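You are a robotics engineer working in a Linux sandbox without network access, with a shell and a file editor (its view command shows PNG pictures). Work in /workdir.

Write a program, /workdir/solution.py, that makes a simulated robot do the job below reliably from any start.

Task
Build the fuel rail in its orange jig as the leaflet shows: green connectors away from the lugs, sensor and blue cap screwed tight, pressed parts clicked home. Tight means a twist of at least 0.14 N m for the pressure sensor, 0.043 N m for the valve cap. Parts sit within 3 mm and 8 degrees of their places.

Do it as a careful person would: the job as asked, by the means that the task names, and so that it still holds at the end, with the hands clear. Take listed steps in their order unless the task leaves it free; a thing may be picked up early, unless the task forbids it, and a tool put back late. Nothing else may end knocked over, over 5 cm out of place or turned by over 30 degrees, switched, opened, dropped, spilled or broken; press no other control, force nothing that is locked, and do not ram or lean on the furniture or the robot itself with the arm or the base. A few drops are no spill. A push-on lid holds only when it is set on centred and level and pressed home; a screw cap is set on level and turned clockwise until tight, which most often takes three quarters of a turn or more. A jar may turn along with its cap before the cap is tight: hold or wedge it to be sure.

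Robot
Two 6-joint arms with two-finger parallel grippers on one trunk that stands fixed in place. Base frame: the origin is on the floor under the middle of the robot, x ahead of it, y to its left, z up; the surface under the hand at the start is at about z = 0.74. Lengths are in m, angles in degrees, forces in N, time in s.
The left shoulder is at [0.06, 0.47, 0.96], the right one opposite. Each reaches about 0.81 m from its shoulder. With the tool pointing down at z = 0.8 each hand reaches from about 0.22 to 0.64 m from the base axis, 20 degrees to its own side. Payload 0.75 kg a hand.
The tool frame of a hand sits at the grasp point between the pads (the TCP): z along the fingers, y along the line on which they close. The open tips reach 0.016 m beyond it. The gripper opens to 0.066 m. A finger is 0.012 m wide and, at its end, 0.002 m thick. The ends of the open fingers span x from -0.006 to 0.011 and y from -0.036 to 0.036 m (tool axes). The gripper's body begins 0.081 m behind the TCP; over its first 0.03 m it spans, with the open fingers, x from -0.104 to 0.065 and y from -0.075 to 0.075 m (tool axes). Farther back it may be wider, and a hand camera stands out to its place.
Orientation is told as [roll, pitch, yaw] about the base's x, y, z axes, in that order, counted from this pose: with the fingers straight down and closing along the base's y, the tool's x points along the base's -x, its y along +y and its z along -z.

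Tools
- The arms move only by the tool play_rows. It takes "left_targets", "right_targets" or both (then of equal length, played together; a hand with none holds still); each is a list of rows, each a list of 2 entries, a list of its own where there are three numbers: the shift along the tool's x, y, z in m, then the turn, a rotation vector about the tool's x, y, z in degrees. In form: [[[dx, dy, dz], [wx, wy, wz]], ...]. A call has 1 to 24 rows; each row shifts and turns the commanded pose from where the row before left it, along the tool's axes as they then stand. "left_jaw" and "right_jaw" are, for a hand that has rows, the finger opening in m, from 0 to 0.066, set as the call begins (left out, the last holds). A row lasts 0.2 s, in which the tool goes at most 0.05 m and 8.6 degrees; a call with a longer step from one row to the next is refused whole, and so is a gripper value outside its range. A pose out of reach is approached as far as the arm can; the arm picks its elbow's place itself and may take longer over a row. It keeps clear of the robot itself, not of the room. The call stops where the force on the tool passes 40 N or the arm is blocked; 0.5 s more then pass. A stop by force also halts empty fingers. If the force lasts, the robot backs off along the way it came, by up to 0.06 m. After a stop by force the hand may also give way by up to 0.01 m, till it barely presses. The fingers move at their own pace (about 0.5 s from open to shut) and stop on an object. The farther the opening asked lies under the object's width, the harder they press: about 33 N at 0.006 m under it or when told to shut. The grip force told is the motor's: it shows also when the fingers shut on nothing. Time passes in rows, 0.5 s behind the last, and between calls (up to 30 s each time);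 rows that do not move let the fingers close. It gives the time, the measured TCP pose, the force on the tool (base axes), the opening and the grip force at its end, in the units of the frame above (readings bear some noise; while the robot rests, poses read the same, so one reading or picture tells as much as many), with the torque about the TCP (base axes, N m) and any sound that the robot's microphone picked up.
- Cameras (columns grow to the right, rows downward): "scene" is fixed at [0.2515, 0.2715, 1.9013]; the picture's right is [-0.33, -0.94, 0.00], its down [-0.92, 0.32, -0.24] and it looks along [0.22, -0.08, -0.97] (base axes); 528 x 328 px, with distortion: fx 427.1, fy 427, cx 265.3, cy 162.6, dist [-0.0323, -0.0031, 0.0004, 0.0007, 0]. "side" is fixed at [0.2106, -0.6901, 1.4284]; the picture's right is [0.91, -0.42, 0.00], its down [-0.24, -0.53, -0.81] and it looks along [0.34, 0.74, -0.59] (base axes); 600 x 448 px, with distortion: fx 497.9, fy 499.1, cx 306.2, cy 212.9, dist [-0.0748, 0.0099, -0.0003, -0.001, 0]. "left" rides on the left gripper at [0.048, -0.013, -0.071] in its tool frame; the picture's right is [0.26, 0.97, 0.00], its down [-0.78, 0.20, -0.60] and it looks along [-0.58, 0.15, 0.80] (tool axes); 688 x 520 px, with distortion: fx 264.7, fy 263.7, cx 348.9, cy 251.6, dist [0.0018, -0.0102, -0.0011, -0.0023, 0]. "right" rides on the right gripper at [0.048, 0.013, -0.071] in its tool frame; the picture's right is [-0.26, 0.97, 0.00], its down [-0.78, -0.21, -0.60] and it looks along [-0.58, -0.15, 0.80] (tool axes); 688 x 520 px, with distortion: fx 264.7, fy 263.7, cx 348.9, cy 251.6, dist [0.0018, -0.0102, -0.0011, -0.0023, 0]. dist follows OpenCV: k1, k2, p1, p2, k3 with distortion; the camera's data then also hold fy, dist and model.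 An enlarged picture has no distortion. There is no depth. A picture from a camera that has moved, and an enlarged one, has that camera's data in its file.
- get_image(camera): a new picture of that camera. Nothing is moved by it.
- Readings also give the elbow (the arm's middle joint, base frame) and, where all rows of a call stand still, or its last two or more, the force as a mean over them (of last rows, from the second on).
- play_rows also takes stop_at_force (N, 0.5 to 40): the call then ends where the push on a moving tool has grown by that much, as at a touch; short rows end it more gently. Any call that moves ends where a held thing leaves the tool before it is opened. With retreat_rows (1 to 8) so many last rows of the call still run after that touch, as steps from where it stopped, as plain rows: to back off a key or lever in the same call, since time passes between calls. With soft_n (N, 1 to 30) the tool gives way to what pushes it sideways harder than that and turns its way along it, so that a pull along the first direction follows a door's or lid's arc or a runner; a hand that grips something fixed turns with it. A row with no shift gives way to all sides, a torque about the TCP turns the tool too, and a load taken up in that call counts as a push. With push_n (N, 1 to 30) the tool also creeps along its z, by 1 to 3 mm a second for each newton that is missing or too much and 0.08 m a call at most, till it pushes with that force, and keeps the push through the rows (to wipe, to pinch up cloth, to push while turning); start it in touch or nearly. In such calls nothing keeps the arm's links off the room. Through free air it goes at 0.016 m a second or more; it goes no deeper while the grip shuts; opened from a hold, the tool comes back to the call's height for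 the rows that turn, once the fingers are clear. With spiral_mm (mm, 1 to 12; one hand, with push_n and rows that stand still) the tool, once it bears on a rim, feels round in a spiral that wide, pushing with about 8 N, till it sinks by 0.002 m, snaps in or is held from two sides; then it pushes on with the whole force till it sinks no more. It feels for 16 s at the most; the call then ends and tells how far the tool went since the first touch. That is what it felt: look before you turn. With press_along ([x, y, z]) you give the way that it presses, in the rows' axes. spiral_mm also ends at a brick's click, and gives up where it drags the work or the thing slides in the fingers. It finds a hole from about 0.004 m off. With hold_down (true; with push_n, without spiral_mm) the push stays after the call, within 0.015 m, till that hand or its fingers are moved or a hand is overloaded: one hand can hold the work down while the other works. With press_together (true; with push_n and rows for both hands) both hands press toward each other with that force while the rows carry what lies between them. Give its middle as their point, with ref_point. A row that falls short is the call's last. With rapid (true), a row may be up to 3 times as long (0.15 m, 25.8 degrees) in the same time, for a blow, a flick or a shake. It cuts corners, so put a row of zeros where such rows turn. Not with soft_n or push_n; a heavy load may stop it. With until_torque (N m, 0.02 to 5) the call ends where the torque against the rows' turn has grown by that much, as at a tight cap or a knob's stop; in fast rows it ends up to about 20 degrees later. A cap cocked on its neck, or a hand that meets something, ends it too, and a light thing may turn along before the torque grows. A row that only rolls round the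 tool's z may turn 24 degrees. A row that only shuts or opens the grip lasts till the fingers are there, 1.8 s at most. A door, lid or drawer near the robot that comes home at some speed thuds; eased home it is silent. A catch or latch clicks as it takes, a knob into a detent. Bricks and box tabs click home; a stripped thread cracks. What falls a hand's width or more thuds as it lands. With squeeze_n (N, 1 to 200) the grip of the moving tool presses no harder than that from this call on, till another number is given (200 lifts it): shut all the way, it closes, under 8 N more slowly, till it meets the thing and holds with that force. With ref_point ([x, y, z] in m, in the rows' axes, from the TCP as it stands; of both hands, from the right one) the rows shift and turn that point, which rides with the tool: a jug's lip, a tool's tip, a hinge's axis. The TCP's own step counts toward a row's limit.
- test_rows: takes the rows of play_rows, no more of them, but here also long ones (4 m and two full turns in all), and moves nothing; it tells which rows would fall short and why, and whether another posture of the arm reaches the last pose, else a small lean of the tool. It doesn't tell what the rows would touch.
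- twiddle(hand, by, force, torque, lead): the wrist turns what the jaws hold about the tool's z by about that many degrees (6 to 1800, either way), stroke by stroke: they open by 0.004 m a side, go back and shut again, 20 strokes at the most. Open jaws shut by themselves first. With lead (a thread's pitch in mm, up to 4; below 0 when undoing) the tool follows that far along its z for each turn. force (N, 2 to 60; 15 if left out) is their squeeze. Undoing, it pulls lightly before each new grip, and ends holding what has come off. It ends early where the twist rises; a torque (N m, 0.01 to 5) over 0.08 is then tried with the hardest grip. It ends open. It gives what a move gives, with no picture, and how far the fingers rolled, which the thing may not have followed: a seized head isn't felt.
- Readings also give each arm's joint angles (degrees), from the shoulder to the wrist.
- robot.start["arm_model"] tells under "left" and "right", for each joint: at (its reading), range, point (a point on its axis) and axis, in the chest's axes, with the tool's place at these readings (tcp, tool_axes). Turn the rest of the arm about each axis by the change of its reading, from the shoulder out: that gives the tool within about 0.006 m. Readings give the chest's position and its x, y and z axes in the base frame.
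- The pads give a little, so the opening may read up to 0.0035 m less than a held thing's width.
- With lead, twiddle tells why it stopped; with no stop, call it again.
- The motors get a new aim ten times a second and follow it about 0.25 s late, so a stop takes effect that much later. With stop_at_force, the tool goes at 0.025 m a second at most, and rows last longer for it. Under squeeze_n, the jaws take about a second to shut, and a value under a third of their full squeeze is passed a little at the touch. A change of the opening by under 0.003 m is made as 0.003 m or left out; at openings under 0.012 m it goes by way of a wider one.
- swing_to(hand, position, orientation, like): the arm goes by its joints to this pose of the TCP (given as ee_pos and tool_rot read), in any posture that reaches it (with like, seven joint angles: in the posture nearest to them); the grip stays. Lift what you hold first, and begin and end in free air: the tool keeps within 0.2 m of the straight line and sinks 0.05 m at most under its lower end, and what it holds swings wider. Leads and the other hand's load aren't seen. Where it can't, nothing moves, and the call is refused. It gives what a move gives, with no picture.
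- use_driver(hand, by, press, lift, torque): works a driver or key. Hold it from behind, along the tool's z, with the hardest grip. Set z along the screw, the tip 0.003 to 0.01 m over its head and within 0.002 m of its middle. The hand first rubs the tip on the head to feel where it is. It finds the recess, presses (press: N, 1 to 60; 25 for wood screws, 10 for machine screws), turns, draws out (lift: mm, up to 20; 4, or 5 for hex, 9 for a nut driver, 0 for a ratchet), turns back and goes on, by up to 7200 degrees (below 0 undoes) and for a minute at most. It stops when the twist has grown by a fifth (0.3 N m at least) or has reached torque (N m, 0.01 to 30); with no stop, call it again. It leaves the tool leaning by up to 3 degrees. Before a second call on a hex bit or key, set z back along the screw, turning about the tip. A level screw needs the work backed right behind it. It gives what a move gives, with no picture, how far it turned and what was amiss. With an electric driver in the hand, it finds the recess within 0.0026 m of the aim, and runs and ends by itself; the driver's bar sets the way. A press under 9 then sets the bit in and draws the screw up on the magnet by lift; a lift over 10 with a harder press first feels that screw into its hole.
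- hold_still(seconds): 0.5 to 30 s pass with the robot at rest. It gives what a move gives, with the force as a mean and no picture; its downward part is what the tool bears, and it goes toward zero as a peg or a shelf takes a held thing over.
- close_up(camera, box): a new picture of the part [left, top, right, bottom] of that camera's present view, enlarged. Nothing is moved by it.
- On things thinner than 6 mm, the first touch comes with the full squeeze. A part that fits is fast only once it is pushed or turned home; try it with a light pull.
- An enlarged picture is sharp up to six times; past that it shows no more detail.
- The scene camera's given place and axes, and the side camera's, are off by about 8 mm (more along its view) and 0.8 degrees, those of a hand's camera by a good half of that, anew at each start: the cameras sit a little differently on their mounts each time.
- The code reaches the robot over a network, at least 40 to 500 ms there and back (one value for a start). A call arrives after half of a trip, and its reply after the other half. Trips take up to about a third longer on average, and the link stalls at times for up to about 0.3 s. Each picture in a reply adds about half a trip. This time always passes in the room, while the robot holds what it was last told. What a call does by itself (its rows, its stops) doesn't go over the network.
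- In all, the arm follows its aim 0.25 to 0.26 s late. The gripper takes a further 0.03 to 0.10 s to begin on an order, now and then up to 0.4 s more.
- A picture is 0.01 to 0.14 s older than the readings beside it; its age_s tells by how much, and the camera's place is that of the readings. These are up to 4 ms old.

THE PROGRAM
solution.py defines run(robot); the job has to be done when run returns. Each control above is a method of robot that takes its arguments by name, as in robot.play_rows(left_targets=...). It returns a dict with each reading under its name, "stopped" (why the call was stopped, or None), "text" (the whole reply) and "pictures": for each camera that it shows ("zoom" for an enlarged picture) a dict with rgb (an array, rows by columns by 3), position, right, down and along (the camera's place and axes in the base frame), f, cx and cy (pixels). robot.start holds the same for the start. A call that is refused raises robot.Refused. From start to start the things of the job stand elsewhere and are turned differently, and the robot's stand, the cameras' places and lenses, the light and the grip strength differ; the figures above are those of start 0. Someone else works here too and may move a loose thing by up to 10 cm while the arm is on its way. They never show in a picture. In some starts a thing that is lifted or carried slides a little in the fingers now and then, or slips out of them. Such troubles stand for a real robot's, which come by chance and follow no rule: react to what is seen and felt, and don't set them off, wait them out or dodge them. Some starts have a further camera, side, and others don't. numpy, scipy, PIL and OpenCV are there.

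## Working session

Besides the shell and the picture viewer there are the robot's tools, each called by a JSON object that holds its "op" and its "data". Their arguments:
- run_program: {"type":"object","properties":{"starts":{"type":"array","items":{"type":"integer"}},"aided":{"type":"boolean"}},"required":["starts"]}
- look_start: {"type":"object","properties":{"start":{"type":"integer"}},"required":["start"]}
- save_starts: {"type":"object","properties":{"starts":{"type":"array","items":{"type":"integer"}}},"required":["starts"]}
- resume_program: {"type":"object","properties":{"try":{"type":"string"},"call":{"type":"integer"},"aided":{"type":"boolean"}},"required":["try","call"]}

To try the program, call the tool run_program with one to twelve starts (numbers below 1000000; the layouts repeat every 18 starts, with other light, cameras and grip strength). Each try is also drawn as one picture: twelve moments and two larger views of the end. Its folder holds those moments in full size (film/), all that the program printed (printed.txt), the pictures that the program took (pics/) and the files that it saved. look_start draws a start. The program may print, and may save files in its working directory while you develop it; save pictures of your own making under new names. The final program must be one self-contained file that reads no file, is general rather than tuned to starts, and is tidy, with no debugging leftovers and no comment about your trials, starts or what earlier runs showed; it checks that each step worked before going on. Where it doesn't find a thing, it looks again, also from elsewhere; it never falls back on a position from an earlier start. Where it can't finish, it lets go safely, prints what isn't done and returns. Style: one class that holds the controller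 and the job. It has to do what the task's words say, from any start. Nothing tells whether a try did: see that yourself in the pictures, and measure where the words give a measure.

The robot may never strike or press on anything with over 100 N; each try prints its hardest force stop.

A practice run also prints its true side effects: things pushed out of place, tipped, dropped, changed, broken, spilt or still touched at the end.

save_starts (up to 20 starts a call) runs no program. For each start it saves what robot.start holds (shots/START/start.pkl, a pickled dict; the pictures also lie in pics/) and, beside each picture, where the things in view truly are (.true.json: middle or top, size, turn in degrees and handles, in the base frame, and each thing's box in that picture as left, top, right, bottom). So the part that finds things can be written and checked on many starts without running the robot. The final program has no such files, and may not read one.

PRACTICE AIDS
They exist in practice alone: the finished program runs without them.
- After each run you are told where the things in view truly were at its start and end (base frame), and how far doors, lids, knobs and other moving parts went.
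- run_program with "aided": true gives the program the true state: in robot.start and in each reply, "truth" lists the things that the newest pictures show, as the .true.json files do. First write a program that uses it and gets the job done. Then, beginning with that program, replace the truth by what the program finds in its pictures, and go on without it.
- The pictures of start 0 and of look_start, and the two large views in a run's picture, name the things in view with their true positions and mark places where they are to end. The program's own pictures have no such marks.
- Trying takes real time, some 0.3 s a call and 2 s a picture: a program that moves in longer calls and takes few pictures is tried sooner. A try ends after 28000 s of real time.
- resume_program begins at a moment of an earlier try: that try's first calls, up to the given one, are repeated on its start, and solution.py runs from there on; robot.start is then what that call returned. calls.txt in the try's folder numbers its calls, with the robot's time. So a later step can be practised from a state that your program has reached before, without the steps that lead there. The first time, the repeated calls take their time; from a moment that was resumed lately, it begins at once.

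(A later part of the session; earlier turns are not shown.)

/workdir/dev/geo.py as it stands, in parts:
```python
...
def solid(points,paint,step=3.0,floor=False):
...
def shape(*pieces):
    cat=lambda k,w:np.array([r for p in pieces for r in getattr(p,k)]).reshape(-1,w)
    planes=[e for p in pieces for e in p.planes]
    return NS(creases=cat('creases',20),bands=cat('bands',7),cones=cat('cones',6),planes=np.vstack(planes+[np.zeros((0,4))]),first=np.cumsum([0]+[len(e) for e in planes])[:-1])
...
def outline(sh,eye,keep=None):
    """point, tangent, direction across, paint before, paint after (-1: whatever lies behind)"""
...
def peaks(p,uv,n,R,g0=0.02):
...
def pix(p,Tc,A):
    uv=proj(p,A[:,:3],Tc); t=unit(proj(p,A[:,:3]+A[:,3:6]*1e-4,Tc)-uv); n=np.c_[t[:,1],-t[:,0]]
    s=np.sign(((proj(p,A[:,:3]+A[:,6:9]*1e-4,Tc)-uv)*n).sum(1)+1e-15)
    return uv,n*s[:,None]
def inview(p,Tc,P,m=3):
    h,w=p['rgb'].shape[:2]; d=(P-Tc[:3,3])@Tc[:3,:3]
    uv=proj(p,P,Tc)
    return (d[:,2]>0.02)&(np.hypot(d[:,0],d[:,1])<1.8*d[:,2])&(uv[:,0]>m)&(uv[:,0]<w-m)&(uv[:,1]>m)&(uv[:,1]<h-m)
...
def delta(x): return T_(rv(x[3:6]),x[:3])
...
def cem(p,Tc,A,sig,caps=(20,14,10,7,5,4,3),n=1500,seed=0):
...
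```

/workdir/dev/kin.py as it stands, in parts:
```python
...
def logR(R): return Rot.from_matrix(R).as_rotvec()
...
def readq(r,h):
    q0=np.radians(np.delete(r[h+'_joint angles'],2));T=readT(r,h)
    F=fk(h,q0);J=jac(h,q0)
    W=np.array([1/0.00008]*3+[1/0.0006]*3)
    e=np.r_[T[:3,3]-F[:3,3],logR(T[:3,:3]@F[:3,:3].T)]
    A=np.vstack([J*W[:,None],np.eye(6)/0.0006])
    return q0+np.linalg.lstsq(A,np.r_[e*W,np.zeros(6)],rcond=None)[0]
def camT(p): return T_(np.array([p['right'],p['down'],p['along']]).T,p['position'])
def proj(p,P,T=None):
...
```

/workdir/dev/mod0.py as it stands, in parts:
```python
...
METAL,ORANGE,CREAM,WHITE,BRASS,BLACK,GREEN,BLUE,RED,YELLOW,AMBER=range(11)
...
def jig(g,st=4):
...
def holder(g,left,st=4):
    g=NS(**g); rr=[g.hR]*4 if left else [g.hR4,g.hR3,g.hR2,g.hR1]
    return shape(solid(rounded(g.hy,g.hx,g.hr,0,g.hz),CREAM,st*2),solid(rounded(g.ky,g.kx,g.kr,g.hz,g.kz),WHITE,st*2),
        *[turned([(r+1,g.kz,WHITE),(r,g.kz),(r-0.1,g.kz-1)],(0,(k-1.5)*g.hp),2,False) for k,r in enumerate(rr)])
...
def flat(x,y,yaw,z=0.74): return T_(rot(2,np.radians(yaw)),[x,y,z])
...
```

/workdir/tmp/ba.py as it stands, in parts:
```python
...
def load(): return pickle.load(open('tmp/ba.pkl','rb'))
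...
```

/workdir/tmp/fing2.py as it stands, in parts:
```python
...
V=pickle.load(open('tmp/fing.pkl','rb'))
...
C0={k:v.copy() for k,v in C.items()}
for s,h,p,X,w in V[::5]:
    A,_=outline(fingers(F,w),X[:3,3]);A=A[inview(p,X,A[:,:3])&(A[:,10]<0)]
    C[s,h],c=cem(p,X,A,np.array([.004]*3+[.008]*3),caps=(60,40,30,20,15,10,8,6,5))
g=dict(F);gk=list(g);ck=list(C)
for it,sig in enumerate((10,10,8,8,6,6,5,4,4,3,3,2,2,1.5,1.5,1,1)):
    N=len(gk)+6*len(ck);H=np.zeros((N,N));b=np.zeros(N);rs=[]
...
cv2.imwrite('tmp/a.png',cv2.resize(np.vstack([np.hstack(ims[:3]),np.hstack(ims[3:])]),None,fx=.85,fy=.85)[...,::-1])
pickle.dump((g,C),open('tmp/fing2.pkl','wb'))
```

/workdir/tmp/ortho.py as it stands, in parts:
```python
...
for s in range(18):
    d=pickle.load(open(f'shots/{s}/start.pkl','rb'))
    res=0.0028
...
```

View /workdir/tmp/a.png

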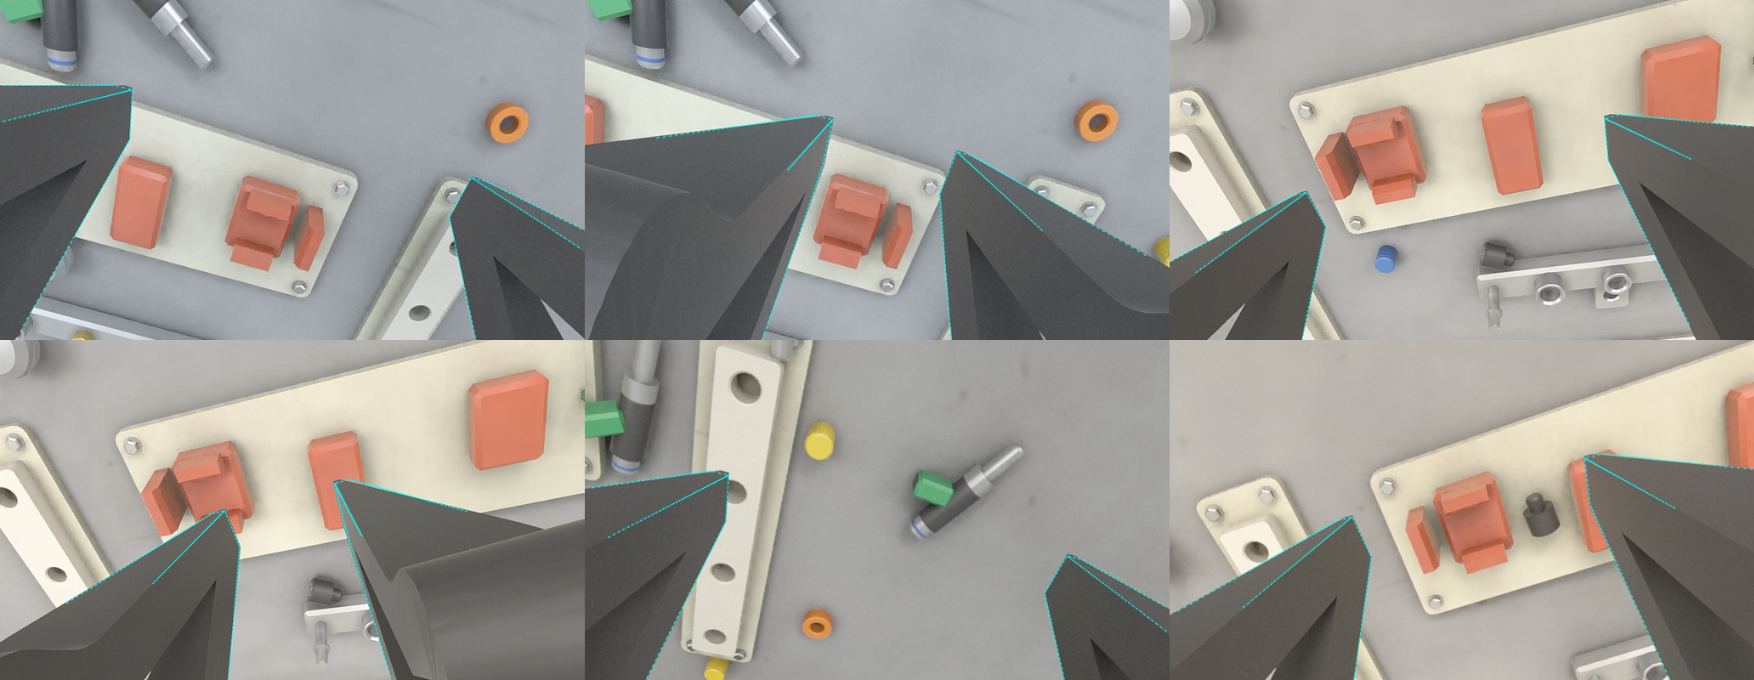

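```bash
cd /workdir; python3 - <<'EOF'
s=open('tmp/fing2.py').read()
a=s.index('F=dict'); b=s.index('C={}')
s=s[:a]+'''F=dict(xa=9.1,za=16.8,xb=-0.7,zb=17.3,xa2=17.6,xb2=-13.2,t1=14,xc=5.1,zc=-6.8,xc1=9,xc2=-1.8,gap=0.2,g1=3.0,t0=1.2)
def fingers(g,w):
    g=NS(**g); P=[]
    for s in(1,-1):
        Y=lambda z,t=0:s*(w*500+g.gap+(g.g1-g.gap)*(17-z)/39+t)
        P.append(solid([(g.xa,Y(g.za),g.za),(g.xb,Y(g.zb),g.zb),(g.xa,Y(g.za,g.t0),g.za),(g.xb,Y(g.zb,g.t0),g.zb),(g.xa2,Y(-22),-22),(g.xb2,Y(-22),-22),(g.xa2,Y(-22,g.t1),-22),(g.xb2,Y(-22,g.t1),-22)],BLACK,1.0))
        q=solid([(g.xc,Y(g.zc,-.02),g.zc),(g.xc1,Y(-22,-.02),-22),(g.xc2,Y(-22,-.02),-22),(g.xc,Y(-22,-.3),-22)],BLACK,1.0); q.planes=[]
        q.creases=[r for r in q.creases if abs(r[1]*1000-Y(r[2]*1000,-.02))<1e-3]
        for r in q.creases: r[6:9]=r[9:12]=[0,-s,0]
        P.append(q)
    return shape(*P)
'''+s[b:]
a=s.index('for s,h,p,X,w in V[::5]'); b=s.index('g=dict(F)')
s=s[:a]+"C=pickle.load(open('tmp/fing2.pkl','rb'))[1]\n"+s[b:]
s=s.replace('(10,10,8,8,6,6,5,4,4,3,3,2,2,1.5,1.5,1,1)','(5,4,4,3,3,2,2,1.5,1.5,1,1,1)').replace("pickle.dump((g,C),open('tmp/fing2.pkl'","pickle.dump((g,C),open('tmp/fing3.pkl'")
open('tmp/fing3.py','w').write(s)
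EOF
python3 tmp/fing3.py > tmp/fing3.txt &
cat > tmp/cal1.py <<'EOF'
import sys;sys.path.insert(0,'dev')
from mod0 import *
import pickle
np.set_printoptions(precision=2,suppress=True,linewidth=200)
g=pickle.load(open('tmp/ba4.pkl','rb'))[0]; g.update(top=26,hR1=5.5,hR2=5.5,hR3=6.2,kz=20,hz=6,pz=8)
SH=[(jig(g,5),np.eye(4)),(holder(g,1,5),T_(np.eye(3),[-.29,.065,0])),(holder(g,0,5),T_(np.eye(3),[.29,.065,0]))]
def world(p,Tc):
    AA=[]
    for sh,T in SH:
        A,_=outline(sh,(inv(T)@Tc)[:3,3]); A[:,:3]+=T[:3,3]; AA.append(A)
    A=np.vstack(AA); A=A[inview(p,Tc,A[:,:3],5)]
    if not len(A): return A
    uv=proj(p,A[:,:3],Tc).astype(int); x=cv2.blur(p['rgb'],(5,5)).astype(int)
    dark=cv2.dilate(cv2.morphologyEx(((x.max(2)<85)&(np.ptp(x,axis=2)<20)).astype(np.uint8),cv2.MORPH_OPEN,np.ones((15,15))),np.ones((9,9)))
    return A[dark[uv[:,1],uv[:,0]]==0]
def refine(p,Tc,sigs):
    for sig in sigs:
        A=world(p,Tc)
        if len(A)<20: return Tc,0,np.eye(6)
        uv,n=pix(p,Tc,A);pos,sc=peaks(p,uv,n,int(3*sig)+2); ww=sc*np.exp(-pos**2/2/sig**2);W=ww.sum(1);t=(ww*pos).sum(1)/(W+1e-9);W=W/(W+.15)
        J=np.stack([((proj(p,A[:,:3],Tc@delta(d*1e-6))-uv)*n).sum(1)/1e-6 for d in np.eye(6)],1)
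        H=J.T@(J*W[:,None])/sig**2; Tc=Tc@delta(np.linalg.solve(H+np.diag(1/np.array([.01]*3+[.05]*3)**2),J.T@(W*t)/sig**2))
    return Tc,W[A[:,10]<0].mean(),H
out={}
for s,j0 in ((0,(.505,.1)),(3,(.465,-.15)),(8,(.46,.035)),(12,(.44,-.11))):
    L=pickle.load(open(f'runs/006_start{s}/log.pkl','rb')); Tj=flat(*j0,-90)
    p=[e for e in L if e['tag']=='fixed'][0 if s!=12 else 1]['r']['pictures']; p=list(p.values())[0]
    Tc=inv(Tj)@camT(p); A=world(p,Tc); Tc,c=cem(p,Tc,A[A[:,10]<0][::3],np.array([.03]*3+[.01]*3),caps=(15,12,10,8,6,5,4,3,3,2,2)); Tj=camT(p)@inv(Tc); Tj=flat(*Tj[:2,3],-90); print(s,Tj[:3,3],c)
    for h in SIDE:
        D=np.eye(4);res=[]
        for i,e in enumerate(L):
            if e['tag']=='cal' and e['name']=='get_image' and e['args']['camera']==h:
                p=e['r']['pictures'][h]; best=None
                for seed in range(2):
                    Tc=inv(Tj)@camT(p)@D
                    for sc in (1,0.4):
                        A=world(p,Tc); A=A[A[:,10]<0]; A=A[::max(1,len(A)//200)]
                        if len(A)<40: break
                        Tc,c=cem(p,Tc,A,np.array([.01]*3+[.035]*3)*sc,caps=np.array((25,20,15,12,10,8,6,5,4,3))[0 if sc==1 else 4:],n=600,seed=seed)
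                    Tc,q,H=refine(p,Tc,(2,1.5,1,1,.7,.7))
                    if best is None or q>best[1]: best=(Tc,q,H)
                    if q>0.65: break
                Tc,q,H=best
                if q>0.62: D=inv(camT(p))@Tj@Tc
                print('%.2f'%q,end=' ')
                res.append((Tc,q,H,camT(p),e['last'],L[i-2]['last'],e['cmd'][h])); p.pop('dt',0);p.pop('feat',0)
        print(); out[s,h]=(Tj,res)
pickle.dump(out,open('tmp/cal1.pkl','wb'))
EOF
time python3 tmp/cal1.py; wait; cat tmp/fing3.txt
```

```text
0 [0.49 0.1  0.74] 0.26108311497922737
0.83 0.82 0.82 0.83 0.83 0.83 0.83 0.81 0.81 0.81 0.79 0.84 0.79 0.83 0.79 0.83 0.82 0.81 0.81 0.84 0.83 0.83 0.81 0.80 0.83 0.79 0.82 0.83 
0.83 0.82 0.84 0.83 0.83 0.84 0.82 0.81 0.80 0.83 0.83 0.69 0.81 0.80 0.82 0.81 0.83 0.84 0.76 0.84 0.74 0.84 0.83 0.83 0.80 0.82 0.84 0.80 
3 [ 0.47 -0.15  0.74] 0.34871901490046164
0.82 0.83 0.84 0.79 0.77 0.84 0.82 0.84 0.85 0.81 0.84 0.84 0.82 0.86 0.82 0.85 0.82 0.82 0.75 0.80 0.80 0.84 0.83 0.84 0.76 0.84 0.81 0.80 
0.80 0.80 0.83 0.82 0.82 0.83 0.40 0.81 0.82 0.78 0.82 0.80 0.83 0.83 0.81 0.83 0.82 0.81 0.83 0.81 0.84 0.83 0.83 0.79 0.84 0.81 0.84 0.83 
8 [0.46 0.04 0.74] 0.26124512110184955
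0.79 0.82 0.83 0.83 0.82 0.81 0.83 0.78 0.84 0.79 0.81 0.79 0.82 0.83 0.83 0.81 0.80 0.79 0.83 0.81 0.82 0.81 0.83 0.78 0.81 0.79 0.81 0.44 
0.83 0.82 0.84 0.83 0.82 0.82 0.83 0.79 0.80 0.81 0.80 0.79 0.77 0.79 0.82 0.80 0.83 0.82 0.82 0.79 0.80 0.84 0.83 0.84 0.83 0.85 0.83 0.77 
12 [ 0.44 -0.1   0.74] 0.3232308140081488
0.78 0.76 0.81 0.79 0.72 0.68 0.77 0.82 0.79 0.50 0.84 0.81 0.62 0.78 0.83 0.79 0.74 0.82 0.83 0.81 0.79 0.84 0.77 0.85 0.77 0.80 0.69 0.77 
0.82 0.46 0.81 0.51 0.79 0.23 0.80 0.53 0.82 0.70 0.81 0.80 0.82 0.55 0.81 0.80 0.81 0.78 0.82 0.81 0.81 0.79 0.82 0.82 0.81 0.55 0.78 0.82 
0.5413914 xa=9.71 za=18.33 xb=-0.30 zb=18.39 xa2=17.62 xb2=-14.53 t1=15.60 xc=4.22 zc=-3.06 xc1=8.03 xc2=-4.90 gap=0.12 g1=3.87 t0=1.62
(0, 'left') [ 43.63 -11.29 -69.04] [-4.15  2.21  2.26] [ 0.22  0.05 -0.24]
(0, 'right') [ 49.65  17.29 -73.25] [ 1.86  4.85 -2.55] [ 0.09 -0.23  0.05]
(3, 'left') [ 49.88  -9.88 -70.71] [1.42 2.02 0.92] [-0.11 -0.01  0.15]
(3, 'right') [ 50.99  15.72 -78.32] [ 2.56  2.8  -7.6 ] [0.11 0.06 0.22]
(8, 'left') [ 49.6   -7.07 -70.91] [1.39 4.73 0.79] [ 0.05 -0.05  0.3 ]
(8, 'right') [ 46.34  10.38 -73.47] [-3.21 -3.3  -3.93] [ 0.01  0.12 -0.08]
(12, 'left') [ 49.2  -14.88 -64.51] [ 2.1  -2.33  7.08] [0.12 0.05 0.1 ]
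(12, 'right') [ 45.7   10.58 -67.62] [-1.96 -2.2   3.01] [-0.04  0.13  0.11]
real	1m55.008s
user	3m30.086s
sys	0m1.490s
```

```bash
cd /workdir; cat > tmp/cal2.py <<'EOF'
import sys;sys.path.insert(0,'dev')
from mod0 import *
import pickle
np.set_printoptions(precision=2,suppress=True,linewidth=200)
out=pickle.load(open('tmp/cal1.pkl','rb')); C=pickle.load(open('tmp/fing3.pkl','rb'))[1]
def grav(h,q):
    T,ax,pt=fk(h,q,True); e,w=pt[2],pt[3]; tau=np.zeros(6)
    for k,m,c in((1,0.8,(pt[1]+e)/2*0.6+e*0.4),(2,0.7,(e+w)/2),(5,0.6,w+T[:3,2]*0.08-T[:3,0]*0.015)):
        for j in range(k+1): tau[j]+=ax[j]@np.cross(c-pt[j],[0,0,-9.81*m])
    return tau
def data(s,h):
    Tj,res=out[s,h];D=[]
    for Tc,qq,H,Tr,r,r0,cmd in res:
        if qq<0.74: continue
        q=readq(r,h);Tt=Tj@Tc@inv(C[s,h]);F=fk(h,q)
        e=np.r_[Tt[:3,3]-F[:3,3],logR(Tt[:3,:3]@F[:3,:3].T)]
        D.append(NS(q=q,F=F,e=e,J=jac(h,q),tau=grav(h,q),dq=ik(h,cmd)-q,Tj=Tj,sd=np.sqrt(np.diag(np.linalg.inv(H))),m=r[h+'_wrist_force'],mt=r[h+'_torque']))
    return D
def cols(d,terms):
    R=d.F[:3,:3];Z=np.zeros((3,3));r=d.F[:3,3]-d.Tj[:3,3];c=[];p=[]
    def add(M,s): c.append(M);p.extend(np.broadcast_to(s,M.shape[1]))
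    add(np.array([[1,0,0,0,0,0],[0,1,0,0,0,0],[-r[1],r[0],0,0,0,1]]).T,[.02,.02,1e-5])
    if 'off' in terms: add(d.J,.05)
    if 'toolR' in terms: add(np.vstack([Z,R]),.08)
    if 'toolT' in terms: add(np.vstack([R,Z]),.01)
    if 'base' in terms: add(np.vstack([np.hstack([np.eye(3),np.cross(np.eye(3),d.F[:3,3]-[.06,0,.9]).T]),np.hstack([Z,np.eye(3)])]),.01)
    if 'flex' in terms: add(d.J[:,1:5]*d.tau[1:5],[.005,.005,.03,.03])
    if 'sin' in terms: add(np.hstack([d.J*np.sin(d.q),d.J*np.cos(d.q)]),.02)
    if 'lash' in terms: add(d.J*np.sign(d.dq+np.radians([0,1.25,.15,0,0,0])),.01)
    if 'glash' in terms: add(d.J[:,3:]*np.tanh(d.tau[3:]/.03),.01)
    if 'gain' in terms: add(d.J*d.q,.02)
    return np.hstack(c),np.array(p)
W=np.array([1/.0005]*3+[1/.002]*3)
def fit(D,terms):
    A=np.vstack([cols(d,terms)[0]*W[:,None] for d in D]);p=cols(D[0],terms)[1];b=np.concatenate([d.e*W for d in D])
    Hi=np.linalg.inv(A.T@A+np.diag(1/p**2));x=Hi@A.T@b;r=(b-A@x).reshape(-1,6)
    loo=np.array([np.linalg.solve(np.eye(6)-A[6*i:6*i+6]@Hi@A[6*i:6*i+6].T,r[i]) for i in range(len(D))])/W
    return x,loo*[1000,1000,1000,57.3,57.3,57.3]
DD={k:data(*k) for k in out}
if __name__=='__main__':
  print('pnp sd',np.median([d.sd for D in DD.values() for d in D],0)*[1000,1000,1000,57.3,57.3,57.3])
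  for terms in ([],['toolR','toolT'],['off'],['off','toolR','toolT'],['off','toolR','toolT','flex'],['off','toolR','toolT','flex','lash'],['off','toolR','toolT','flex','glash'],['off','toolR','toolT','flex','sin'],['off','toolR','toolT','flex','gain'],['off','toolR','toolT','flex','base'],['off','toolR','toolT','flex','lash','glash','sin']):
    print(np.sqrt(np.mean(np.vstack([fit(D,terms)[1] for D in DD.values()])**2,0)),terms)
  for k,D in DD.items():
    x,_=fit(D,['off','toolR','toolT','flex','lash','glash']);print(k,x[:2]*1000,'off',np.degrees(x[3:9]),'R',np.degrees(x[9:12]),'T',x[12:15]*1000,'flex',np.degrees(x[15:19]),'lash',np.degrees(x[19:]))
EOF
python3 tmp/cal2.py
```

```text
pnp sd [0.26 0.29 0.15 0.08 0.06 0.04]
[2.63 3.49 4.16 1.86 2.67 2.8 ] []
[1.89 3.1  2.87 1.81 2.29 0.9 ] ['toolR', 'toolT']
[1.25 1.14 0.89 0.27 0.25 0.14] ['off']
[0.46 0.51 0.65 0.13 0.14 0.07] ['off', 'toolR', 'toolT']
[0.46 0.51 0.68 0.11 0.13 0.07] ['off', 'toolR', 'toolT', 'flex']
[0.46 0.54 0.67 0.12 0.13 0.07] ['off', 'toolR', 'toolT', 'flex', 'lash']
[0.47 0.52 0.67 0.12 0.13 0.07] ['off', 'toolR', 'toolT', 'flex', 'glash']
[0.47 0.49 0.68 0.12 0.13 0.08] ['off', 'toolR', 'toolT', 'flex', 'sin']
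[0.46 0.5  0.68 0.12 0.13 0.07] ['off', 'toolR', 'toolT', 'flex', 'gain']
[0.4  0.4  0.45 0.09 0.12 0.06] ['off', 'toolR', 'toolT', 'flex', 'base']
[0.49 0.51 0.69 0.13 0.13 0.08] ['off', 'toolR', 'toolT', 'flex', 'lash', 'glash', 'sin']
(0, 'left') [-20.59  -0.14] off [-0.8   0.15 -0.15  1.92  0.31  0.64] R [-0.22 -0.03 -1.65] T [-1.1  -0.16 -2.79] flex [ 0.01 -0.04 -0.42  0.12] lash [-0.    0.01  0.02  0.01 -0.   -0.01 -0.03 -0.09 -0.06]
(0, 'right') [-27.95  -0.36] off [ 0.71  0.4  -0.2  -2.16 -1.51  0.31] R [ 0.38 -0.34  0.79] T [-1.3   0.42 -2.18] flex [-0.01 -0.15  0.65  0.14] lash [-0.01  0.03  0.04 -0.01  0.04 -0.   -0.06 -0.05 -0.05]
(3, 'left') [9.51 3.58] off [-0.17  0.2  -0.47  0.31 -2.51 -0.33] R [-0.25 -0.21  0.85] T [-1.05  0.02 -2.55] flex [-0.01  0.05 -0.02 -0.3 ] lash [ 0.01  0.04  0.02  0.01  0.01 -0.01  0.02  0.02 -0.01]
(3, 'right') [13.77  3.97] off [ 0.48  0.18  0.41 -1.67 -1.53 -0.2 ] R [ 0.44 -0.16 -0.52] T [-1.06  0.57 -2.75] flex [ 0.   -0.2  -0.37 -0.18] lash [ 0.    0.05  0.05  0.02 -0.02 -0.01 -0.04  0.01  0.02]
(8, 'left') [ -7.77 -10.56] off [ 0.35  0.06 -0.14 -0.61 -1.97 -1.37] R [-0.02 -0.25  3.5 ] T [-1.22  0.03 -2.36] flex [ 0.01 -0.08  0.05 -0.01] lash [-0.02  0.01  0.01 -0.02 -0.   -0.    0.02  0.04  0.  ]
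(8, 'right') [ -2.15 -10.33] off [-0.14  0.    0.41 -0.4  -1.   -0.54] R [ 0.19 -0.08 -1.38] T [-1.14  0.27 -3.01] flex [-0.01  0.01 -0.44 -0.2 ] lash [ 0.    0.03  0.   -0.    0.02 -0.01 -0.03  0.03 -0.01]
(12, 'left') [-25.56  -4.22] off [ 0.86  0.29 -0.39 -2.04 -2.11  1.07] R [-0.31 -0.27 -2.74] T [-1.47 -0.07 -2.86] flex [-0.01  0.05  0.02 -0.21] lash [-0.01  0.03 -0.01  0.01  0.01 -0.01  0.02  0.03  0.07]
(12, 'right') [-10.92 -13.34] off [-2.25  0.51 -0.12  7.62  2.08 -0.53] R [ 0.26 -0.01 -1.35] T [-1.12  0.22 -4.77] flex [-0.05 -0.07 -1.5  -0.27] lash [-0.02  0.01  0.03 -0.07  0.01 -0.    0.01 -0.05 -0.01]
```

```bash
cd /workdir
cat > tmp/col.py <<'EOF'
import sys;sys.path.insert(0,'dev')
from mod0 import *
import pickle,json
np.set_printoptions(precision=2,suppress=True,linewidth=200)
def F(x):
    x=np.log(x.astype(np.float32)+8); return np.stack([x.mean(-1),x[...,0]-x[...,1],(x[...,0]+x[...,1])/2-x[...,2]],-1)
for s in (0,12):
    L=pickle.load(open(f'runs/006_start{s}/log.pkl','rb'))
    for h in SIDE:
        r=[]
        for e in L:
            if e['tag']=='cal' and e['name']=='get_image' and e['args']['camera']==h:
                p=e['r']['pictures'][h]; P=np.array([(x,y,.74) for x in np.arange(.26,.68,.01) for y in np.arange(-.6,.6,.01)]);P=P[inview(p,camT(p),P)];uv=proj(p,P).astype(int)
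                c=p['rgb'][uv[:,1],uv[:,0]];c=c[c.max(1)>75]; r.append(np.r_[np.median(F(c),0),F(p['rgb']).mean((0,1))[0],F(p['rgb'][380:420,20:60]).mean((0,1))[0]])
        print(s,h,np.mean(r,0),np.std(r,0))
pts=[]
for s in range(18):
    d=pickle.load(open(f'shots/{s}/start.pkl','rb'));row=[]
    for h in SIDE:
        p=d['pictures'][h];P=np.array([(x,y,.74) for x in np.arange(.26,.68,.005) for y in np.arange(-.6,.6,.005)]);P=P[inview(p,camT(p),P)];uv=proj(p,P).astype(int)
        c=p['rgb'][uv[:,1],uv[:,0]];c=c[c.max(1)>70];w=np.median(c,0);row.append(w)
        x=cv2.GaussianBlur(p['rgb'],(0,0),0.7)[uv[:,1],uv[:,0]]*(128/w); pts.append(F(x))
        f=p['rgb'][380:420,20:60].astype(np.float32); row.append(np.r_[f.mean(),(f-cv2.blur(f,(5,5))).std()])
    print(s,*row)
f=np.vstack(pts)
H,_,_=np.histogram2d(f[:,2],f[:,1],bins=(300,300),range=((-1.5,2.5),(-1.5,2.0)))
im=cv2.applyColorMap(np.clip(np.log1p(H[::-1])*70,0,255).astype(np.uint8),cv2.COLORMAP_HOT);im=cv2.resize(im,(700,700),interpolation=0)
for a in np.arange(-1.5,2,.5): cv2.putText(im,'%.1f'%a,(int((a+1.5)/3.5*700)-10,695),0,.4,(255,255,0))
for b in np.arange(-1,2.5,.5): cv2.putText(im,'%.1f'%b,(0,int((2.5-b)/4*700)+4),0,.4,(255,255,0))
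cv2.imwrite('tmp/a.png',im)
EOF
python3 tmp/col.py
```

```text
0 left [ 4.94 -0.05 -0.08  4.59  3.46] [0.05 0.   0.   0.06 0.12]
0 right [ 4.88  0.   -0.02  4.46  3.61] [0.04 0.   0.   0.05 0.11]
12 left [5.03 0.01 0.03 4.66 4.33] [0.06 0.   0.01 0.08 0.36]
12 right [4.91 0.05 0.1  4.58 4.24] [0.09 0.   0.01 0.07 0.23]
0 [132. 138. 146.] [23.52  1.61] [134. 134. 137.] [39.64  9.54]
1 [125. 125. 127.] [24.71  1.28] [113. 114. 114.] [29.01  2.64]
2 [133. 134. 144.] [33.69  6.39] [137. 129. 132.] [110.82  10.79]
3 [168. 164. 160.] [38.66  1.3 ] [167. 161. 154.] [58.9   3.71]
4 [158. 157. 163.] [30.63  1.77] [165. 154. 152.] [81.38  2.49]
5 [175. 159. 151.] [43.2   2.07] [150. 151. 152.] [56.51  3.49]
6 [152. 155. 161.] [28.29  1.28] [143. 137. 136.] [28.93  0.65]
7 [168.5 165.  162. ] [32.27  2.01] [162. 156. 158.] [57.34  2.77]
8 [97. 94. 91.] [13.87  2.03] [140. 134. 129.] [37.87  1.58]
9 [132. 128. 132.] [26.03  1.11] [124. 121. 124.] [35.86  3.45]
10 [119. 117. 121.] [30.66  3.21] [165. 160. 166.] [49.07  3.21]
11 [153. 146. 145.] [30.24  0.98] [152. 148. 145.] [32.73  1.2 ]
12 [181. 180. 175.] [156.01  10.42] [135. 128. 118.] [110.92  11.81]
13 [123. 131. 140.] [24.8   0.83] [114. 119. 126.] [88.08 10.62]
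14 [148. 144. 142.] [28.46  1.51] [167. 164. 163.] [77.15  3.67]
15 [152. 151. 156.] [49.42  3.9 ] [172. 176. 185.] [124.91  12.22]
16 [137. 132. 135.] [33.08  1.7 ] [105. 105. 111.] [35.48  1.84]
17 [163. 171. 174.] [35.93  2.56] [110. 113. 112.] [58.46  3.22]
```

View /workdir/tmp/a.png

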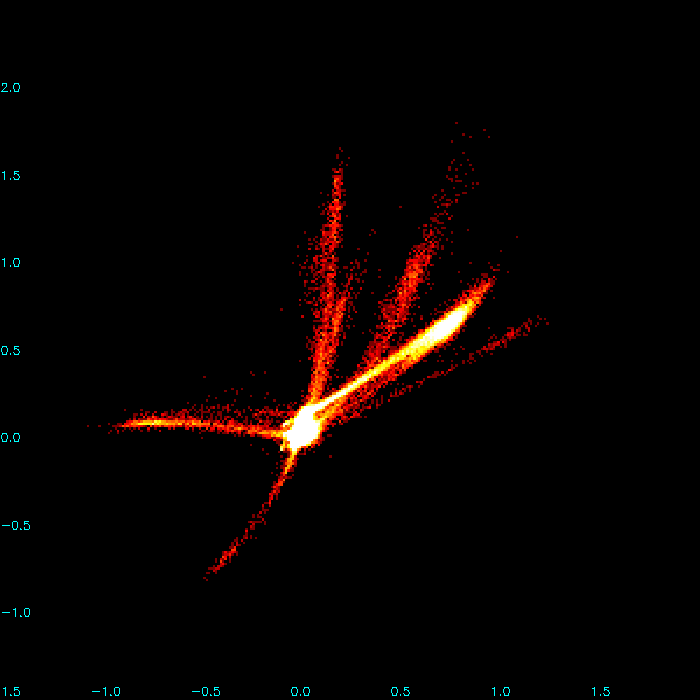

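```bash
cd /workdir && ls && wc -l dev/*.py tmp/*.py && cat dev/kin.py
```

```text
dev
mont.py
pics
runs
shots
solution.py
start0
tmp
  141 dev/geo.py
   57 dev/kin.py
   53 dev/mod0.py
   45 dev/rig.py
   18 tmp/an1.py
   93 tmp/ba.py
   18 tmp/ba2.py
   20 tmp/ba3.py
   15 tmp/ba4.py
   48 tmp/cal1.py
   45 tmp/cal2.py
   30 tmp/col.py
   27 tmp/fing.py
   46 tmp/fing2.py
   47 tmp/fing3.py
   19 tmp/o2.py
   27 tmp/ortho.py
   13 tmp/ov1.py
  762 total
import numpy as np
from scipy.spatial.transform import Rotation as Rot
R0=np.diag([-1.0,1.0,-1.0])
SIDE={'left':-1.0,'right':1.0}
def rot(ax,a):
    c,s=np.cos(a),np.sin(a)
    if ax==0: return np.array([[1,0,0],[0,c,-s],[0,s,c]])
    if ax==1: return np.array([[c,0,s],[0,1,0],[-s,0,c]])
    return np.array([[c,-s,0],[s,c,0],[0,0,1]])
def rv(v): return Rot.from_rotvec(v).as_matrix()
def logR(R): return Rot.from_matrix(R).as_rotvec()
def T_(R,p):
    T=np.eye(4);T[:3,:3]=R;T[:3,3]=p;return T
def inv(T): return T_(T[:3,:3].T,-T[:3,:3].T@T[:3,3])
def rpy2R(a): return Rot.from_euler('xyz',a,degrees=True).as_matrix()@R0
def R2rpy(R): return Rot.from_matrix(R@R0).as_euler('xyz',degrees=True)
UP=np.array([0.06,0,0.3]);FORE=0.3;HAND=0.1997
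def shoulder(h): return np.array([0.06,-0.47*SIDE[h],0.96])
def fk(h,q,full=False):
    s=SIDE[h];p0=shoulder(h)
    R1=rot(2,s*q[0]);R2=R1@rot(1,q[1]);e=p0+R2@UP
    R3=R2@rot(1,q[2]);w=e+R3[:,2]*FORE
    R4=R3@rot(2,s*q[3]);R5=R4@rot(1,q[4]);R6=R5@rot(2,s*q[5])
    T=T_(R6,w+R6[:,2]*HAND)
    if full:
        ax=np.array([s*R1[:,2],R1[:,1],R1[:,1],s*R3[:,2],R4[:,1],s*R5[:,2]])
        return T,ax,np.array([p0,p0,e,w,w,w])
    return T
def jac(h,q):
    T,ax,pt=fk(h,q,True)
    return np.vstack([np.cross(ax,T[:3,3]-pt).T,ax.T])
def ik(h,T):
    s=SIDE[h];d=T[:3,3]-T[:3,2]*HAND-shoulder(h)
    r=np.hypot(d[0],d[1]);L=np.hypot(r,d[2]);U=np.hypot(.06,.3);o=np.arctan2(.06,.3)
    c=(L*L-U*U-FORE*FORE)/(2*U*FORE)
    if abs(c)>1: return None
    b=np.arccos(c);a=np.arctan2(r,d[2])-np.arctan2(FORE*np.sin(b),U+FORE*c)
    q=[s*np.arctan2(d[1],d[0]),a-o,b+o]
    M=(rot(2,s*q[0])@rot(1,q[1]+q[2])).T@T[:3,:3]
    return np.array(q+[s*np.arctan2(M[1,2],M[0,2]),np.arccos(np.clip(M[2,2],-1,1)),s*np.arctan2(M[2,1],-M[2,0])])
def readT(r,h): return T_(rpy2R(r[h+'_tool_rot']),r[h+'_ee_pos'])
def readq(r,h):
    q0=np.radians(np.delete(r[h+'_joint angles'],2));T=readT(r,h)
    F=fk(h,q0);J=jac(h,q0)
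    W=np.array([1/0.00008]*3+[1/0.0006]*3)
    e=np.r_[T[:3,3]-F[:3,3],logR(T[:3,:3]@F[:3,:3].T)]
    A=np.vstack([J*W[:,None],np.eye(6)/0.0006])
    return q0+np.linalg.lstsq(A,np.r_[e*W,np.zeros(6)],rcond=None)[0]
def camT(p): return T_(np.array([p['right'],p['down'],p['along']]).T,p['position'])
def proj(p,P,T=None):
    T=camT(p) if T is None else T
    d=(np.asarray(P)-T[:3,3])@T[:3,:3]; x=d[...,0]/d[...,2];y=d[...,1]/d[...,2]
    k=p.get('dist')
    if k is not None:
        r2=x*x+y*y; g=1+k[0]*r2+k[1]*r2*r2
        x,y=x*g+2*k[2]*x*y+k[3]*(r2+2*x*x), y*g+k[2]*(r2+2*y*y)+2*k[3]*x*y
    return np.stack([x*p['f']+p['cx'],y*p.get('fy',p['f'])+p['cy']],-1)
```

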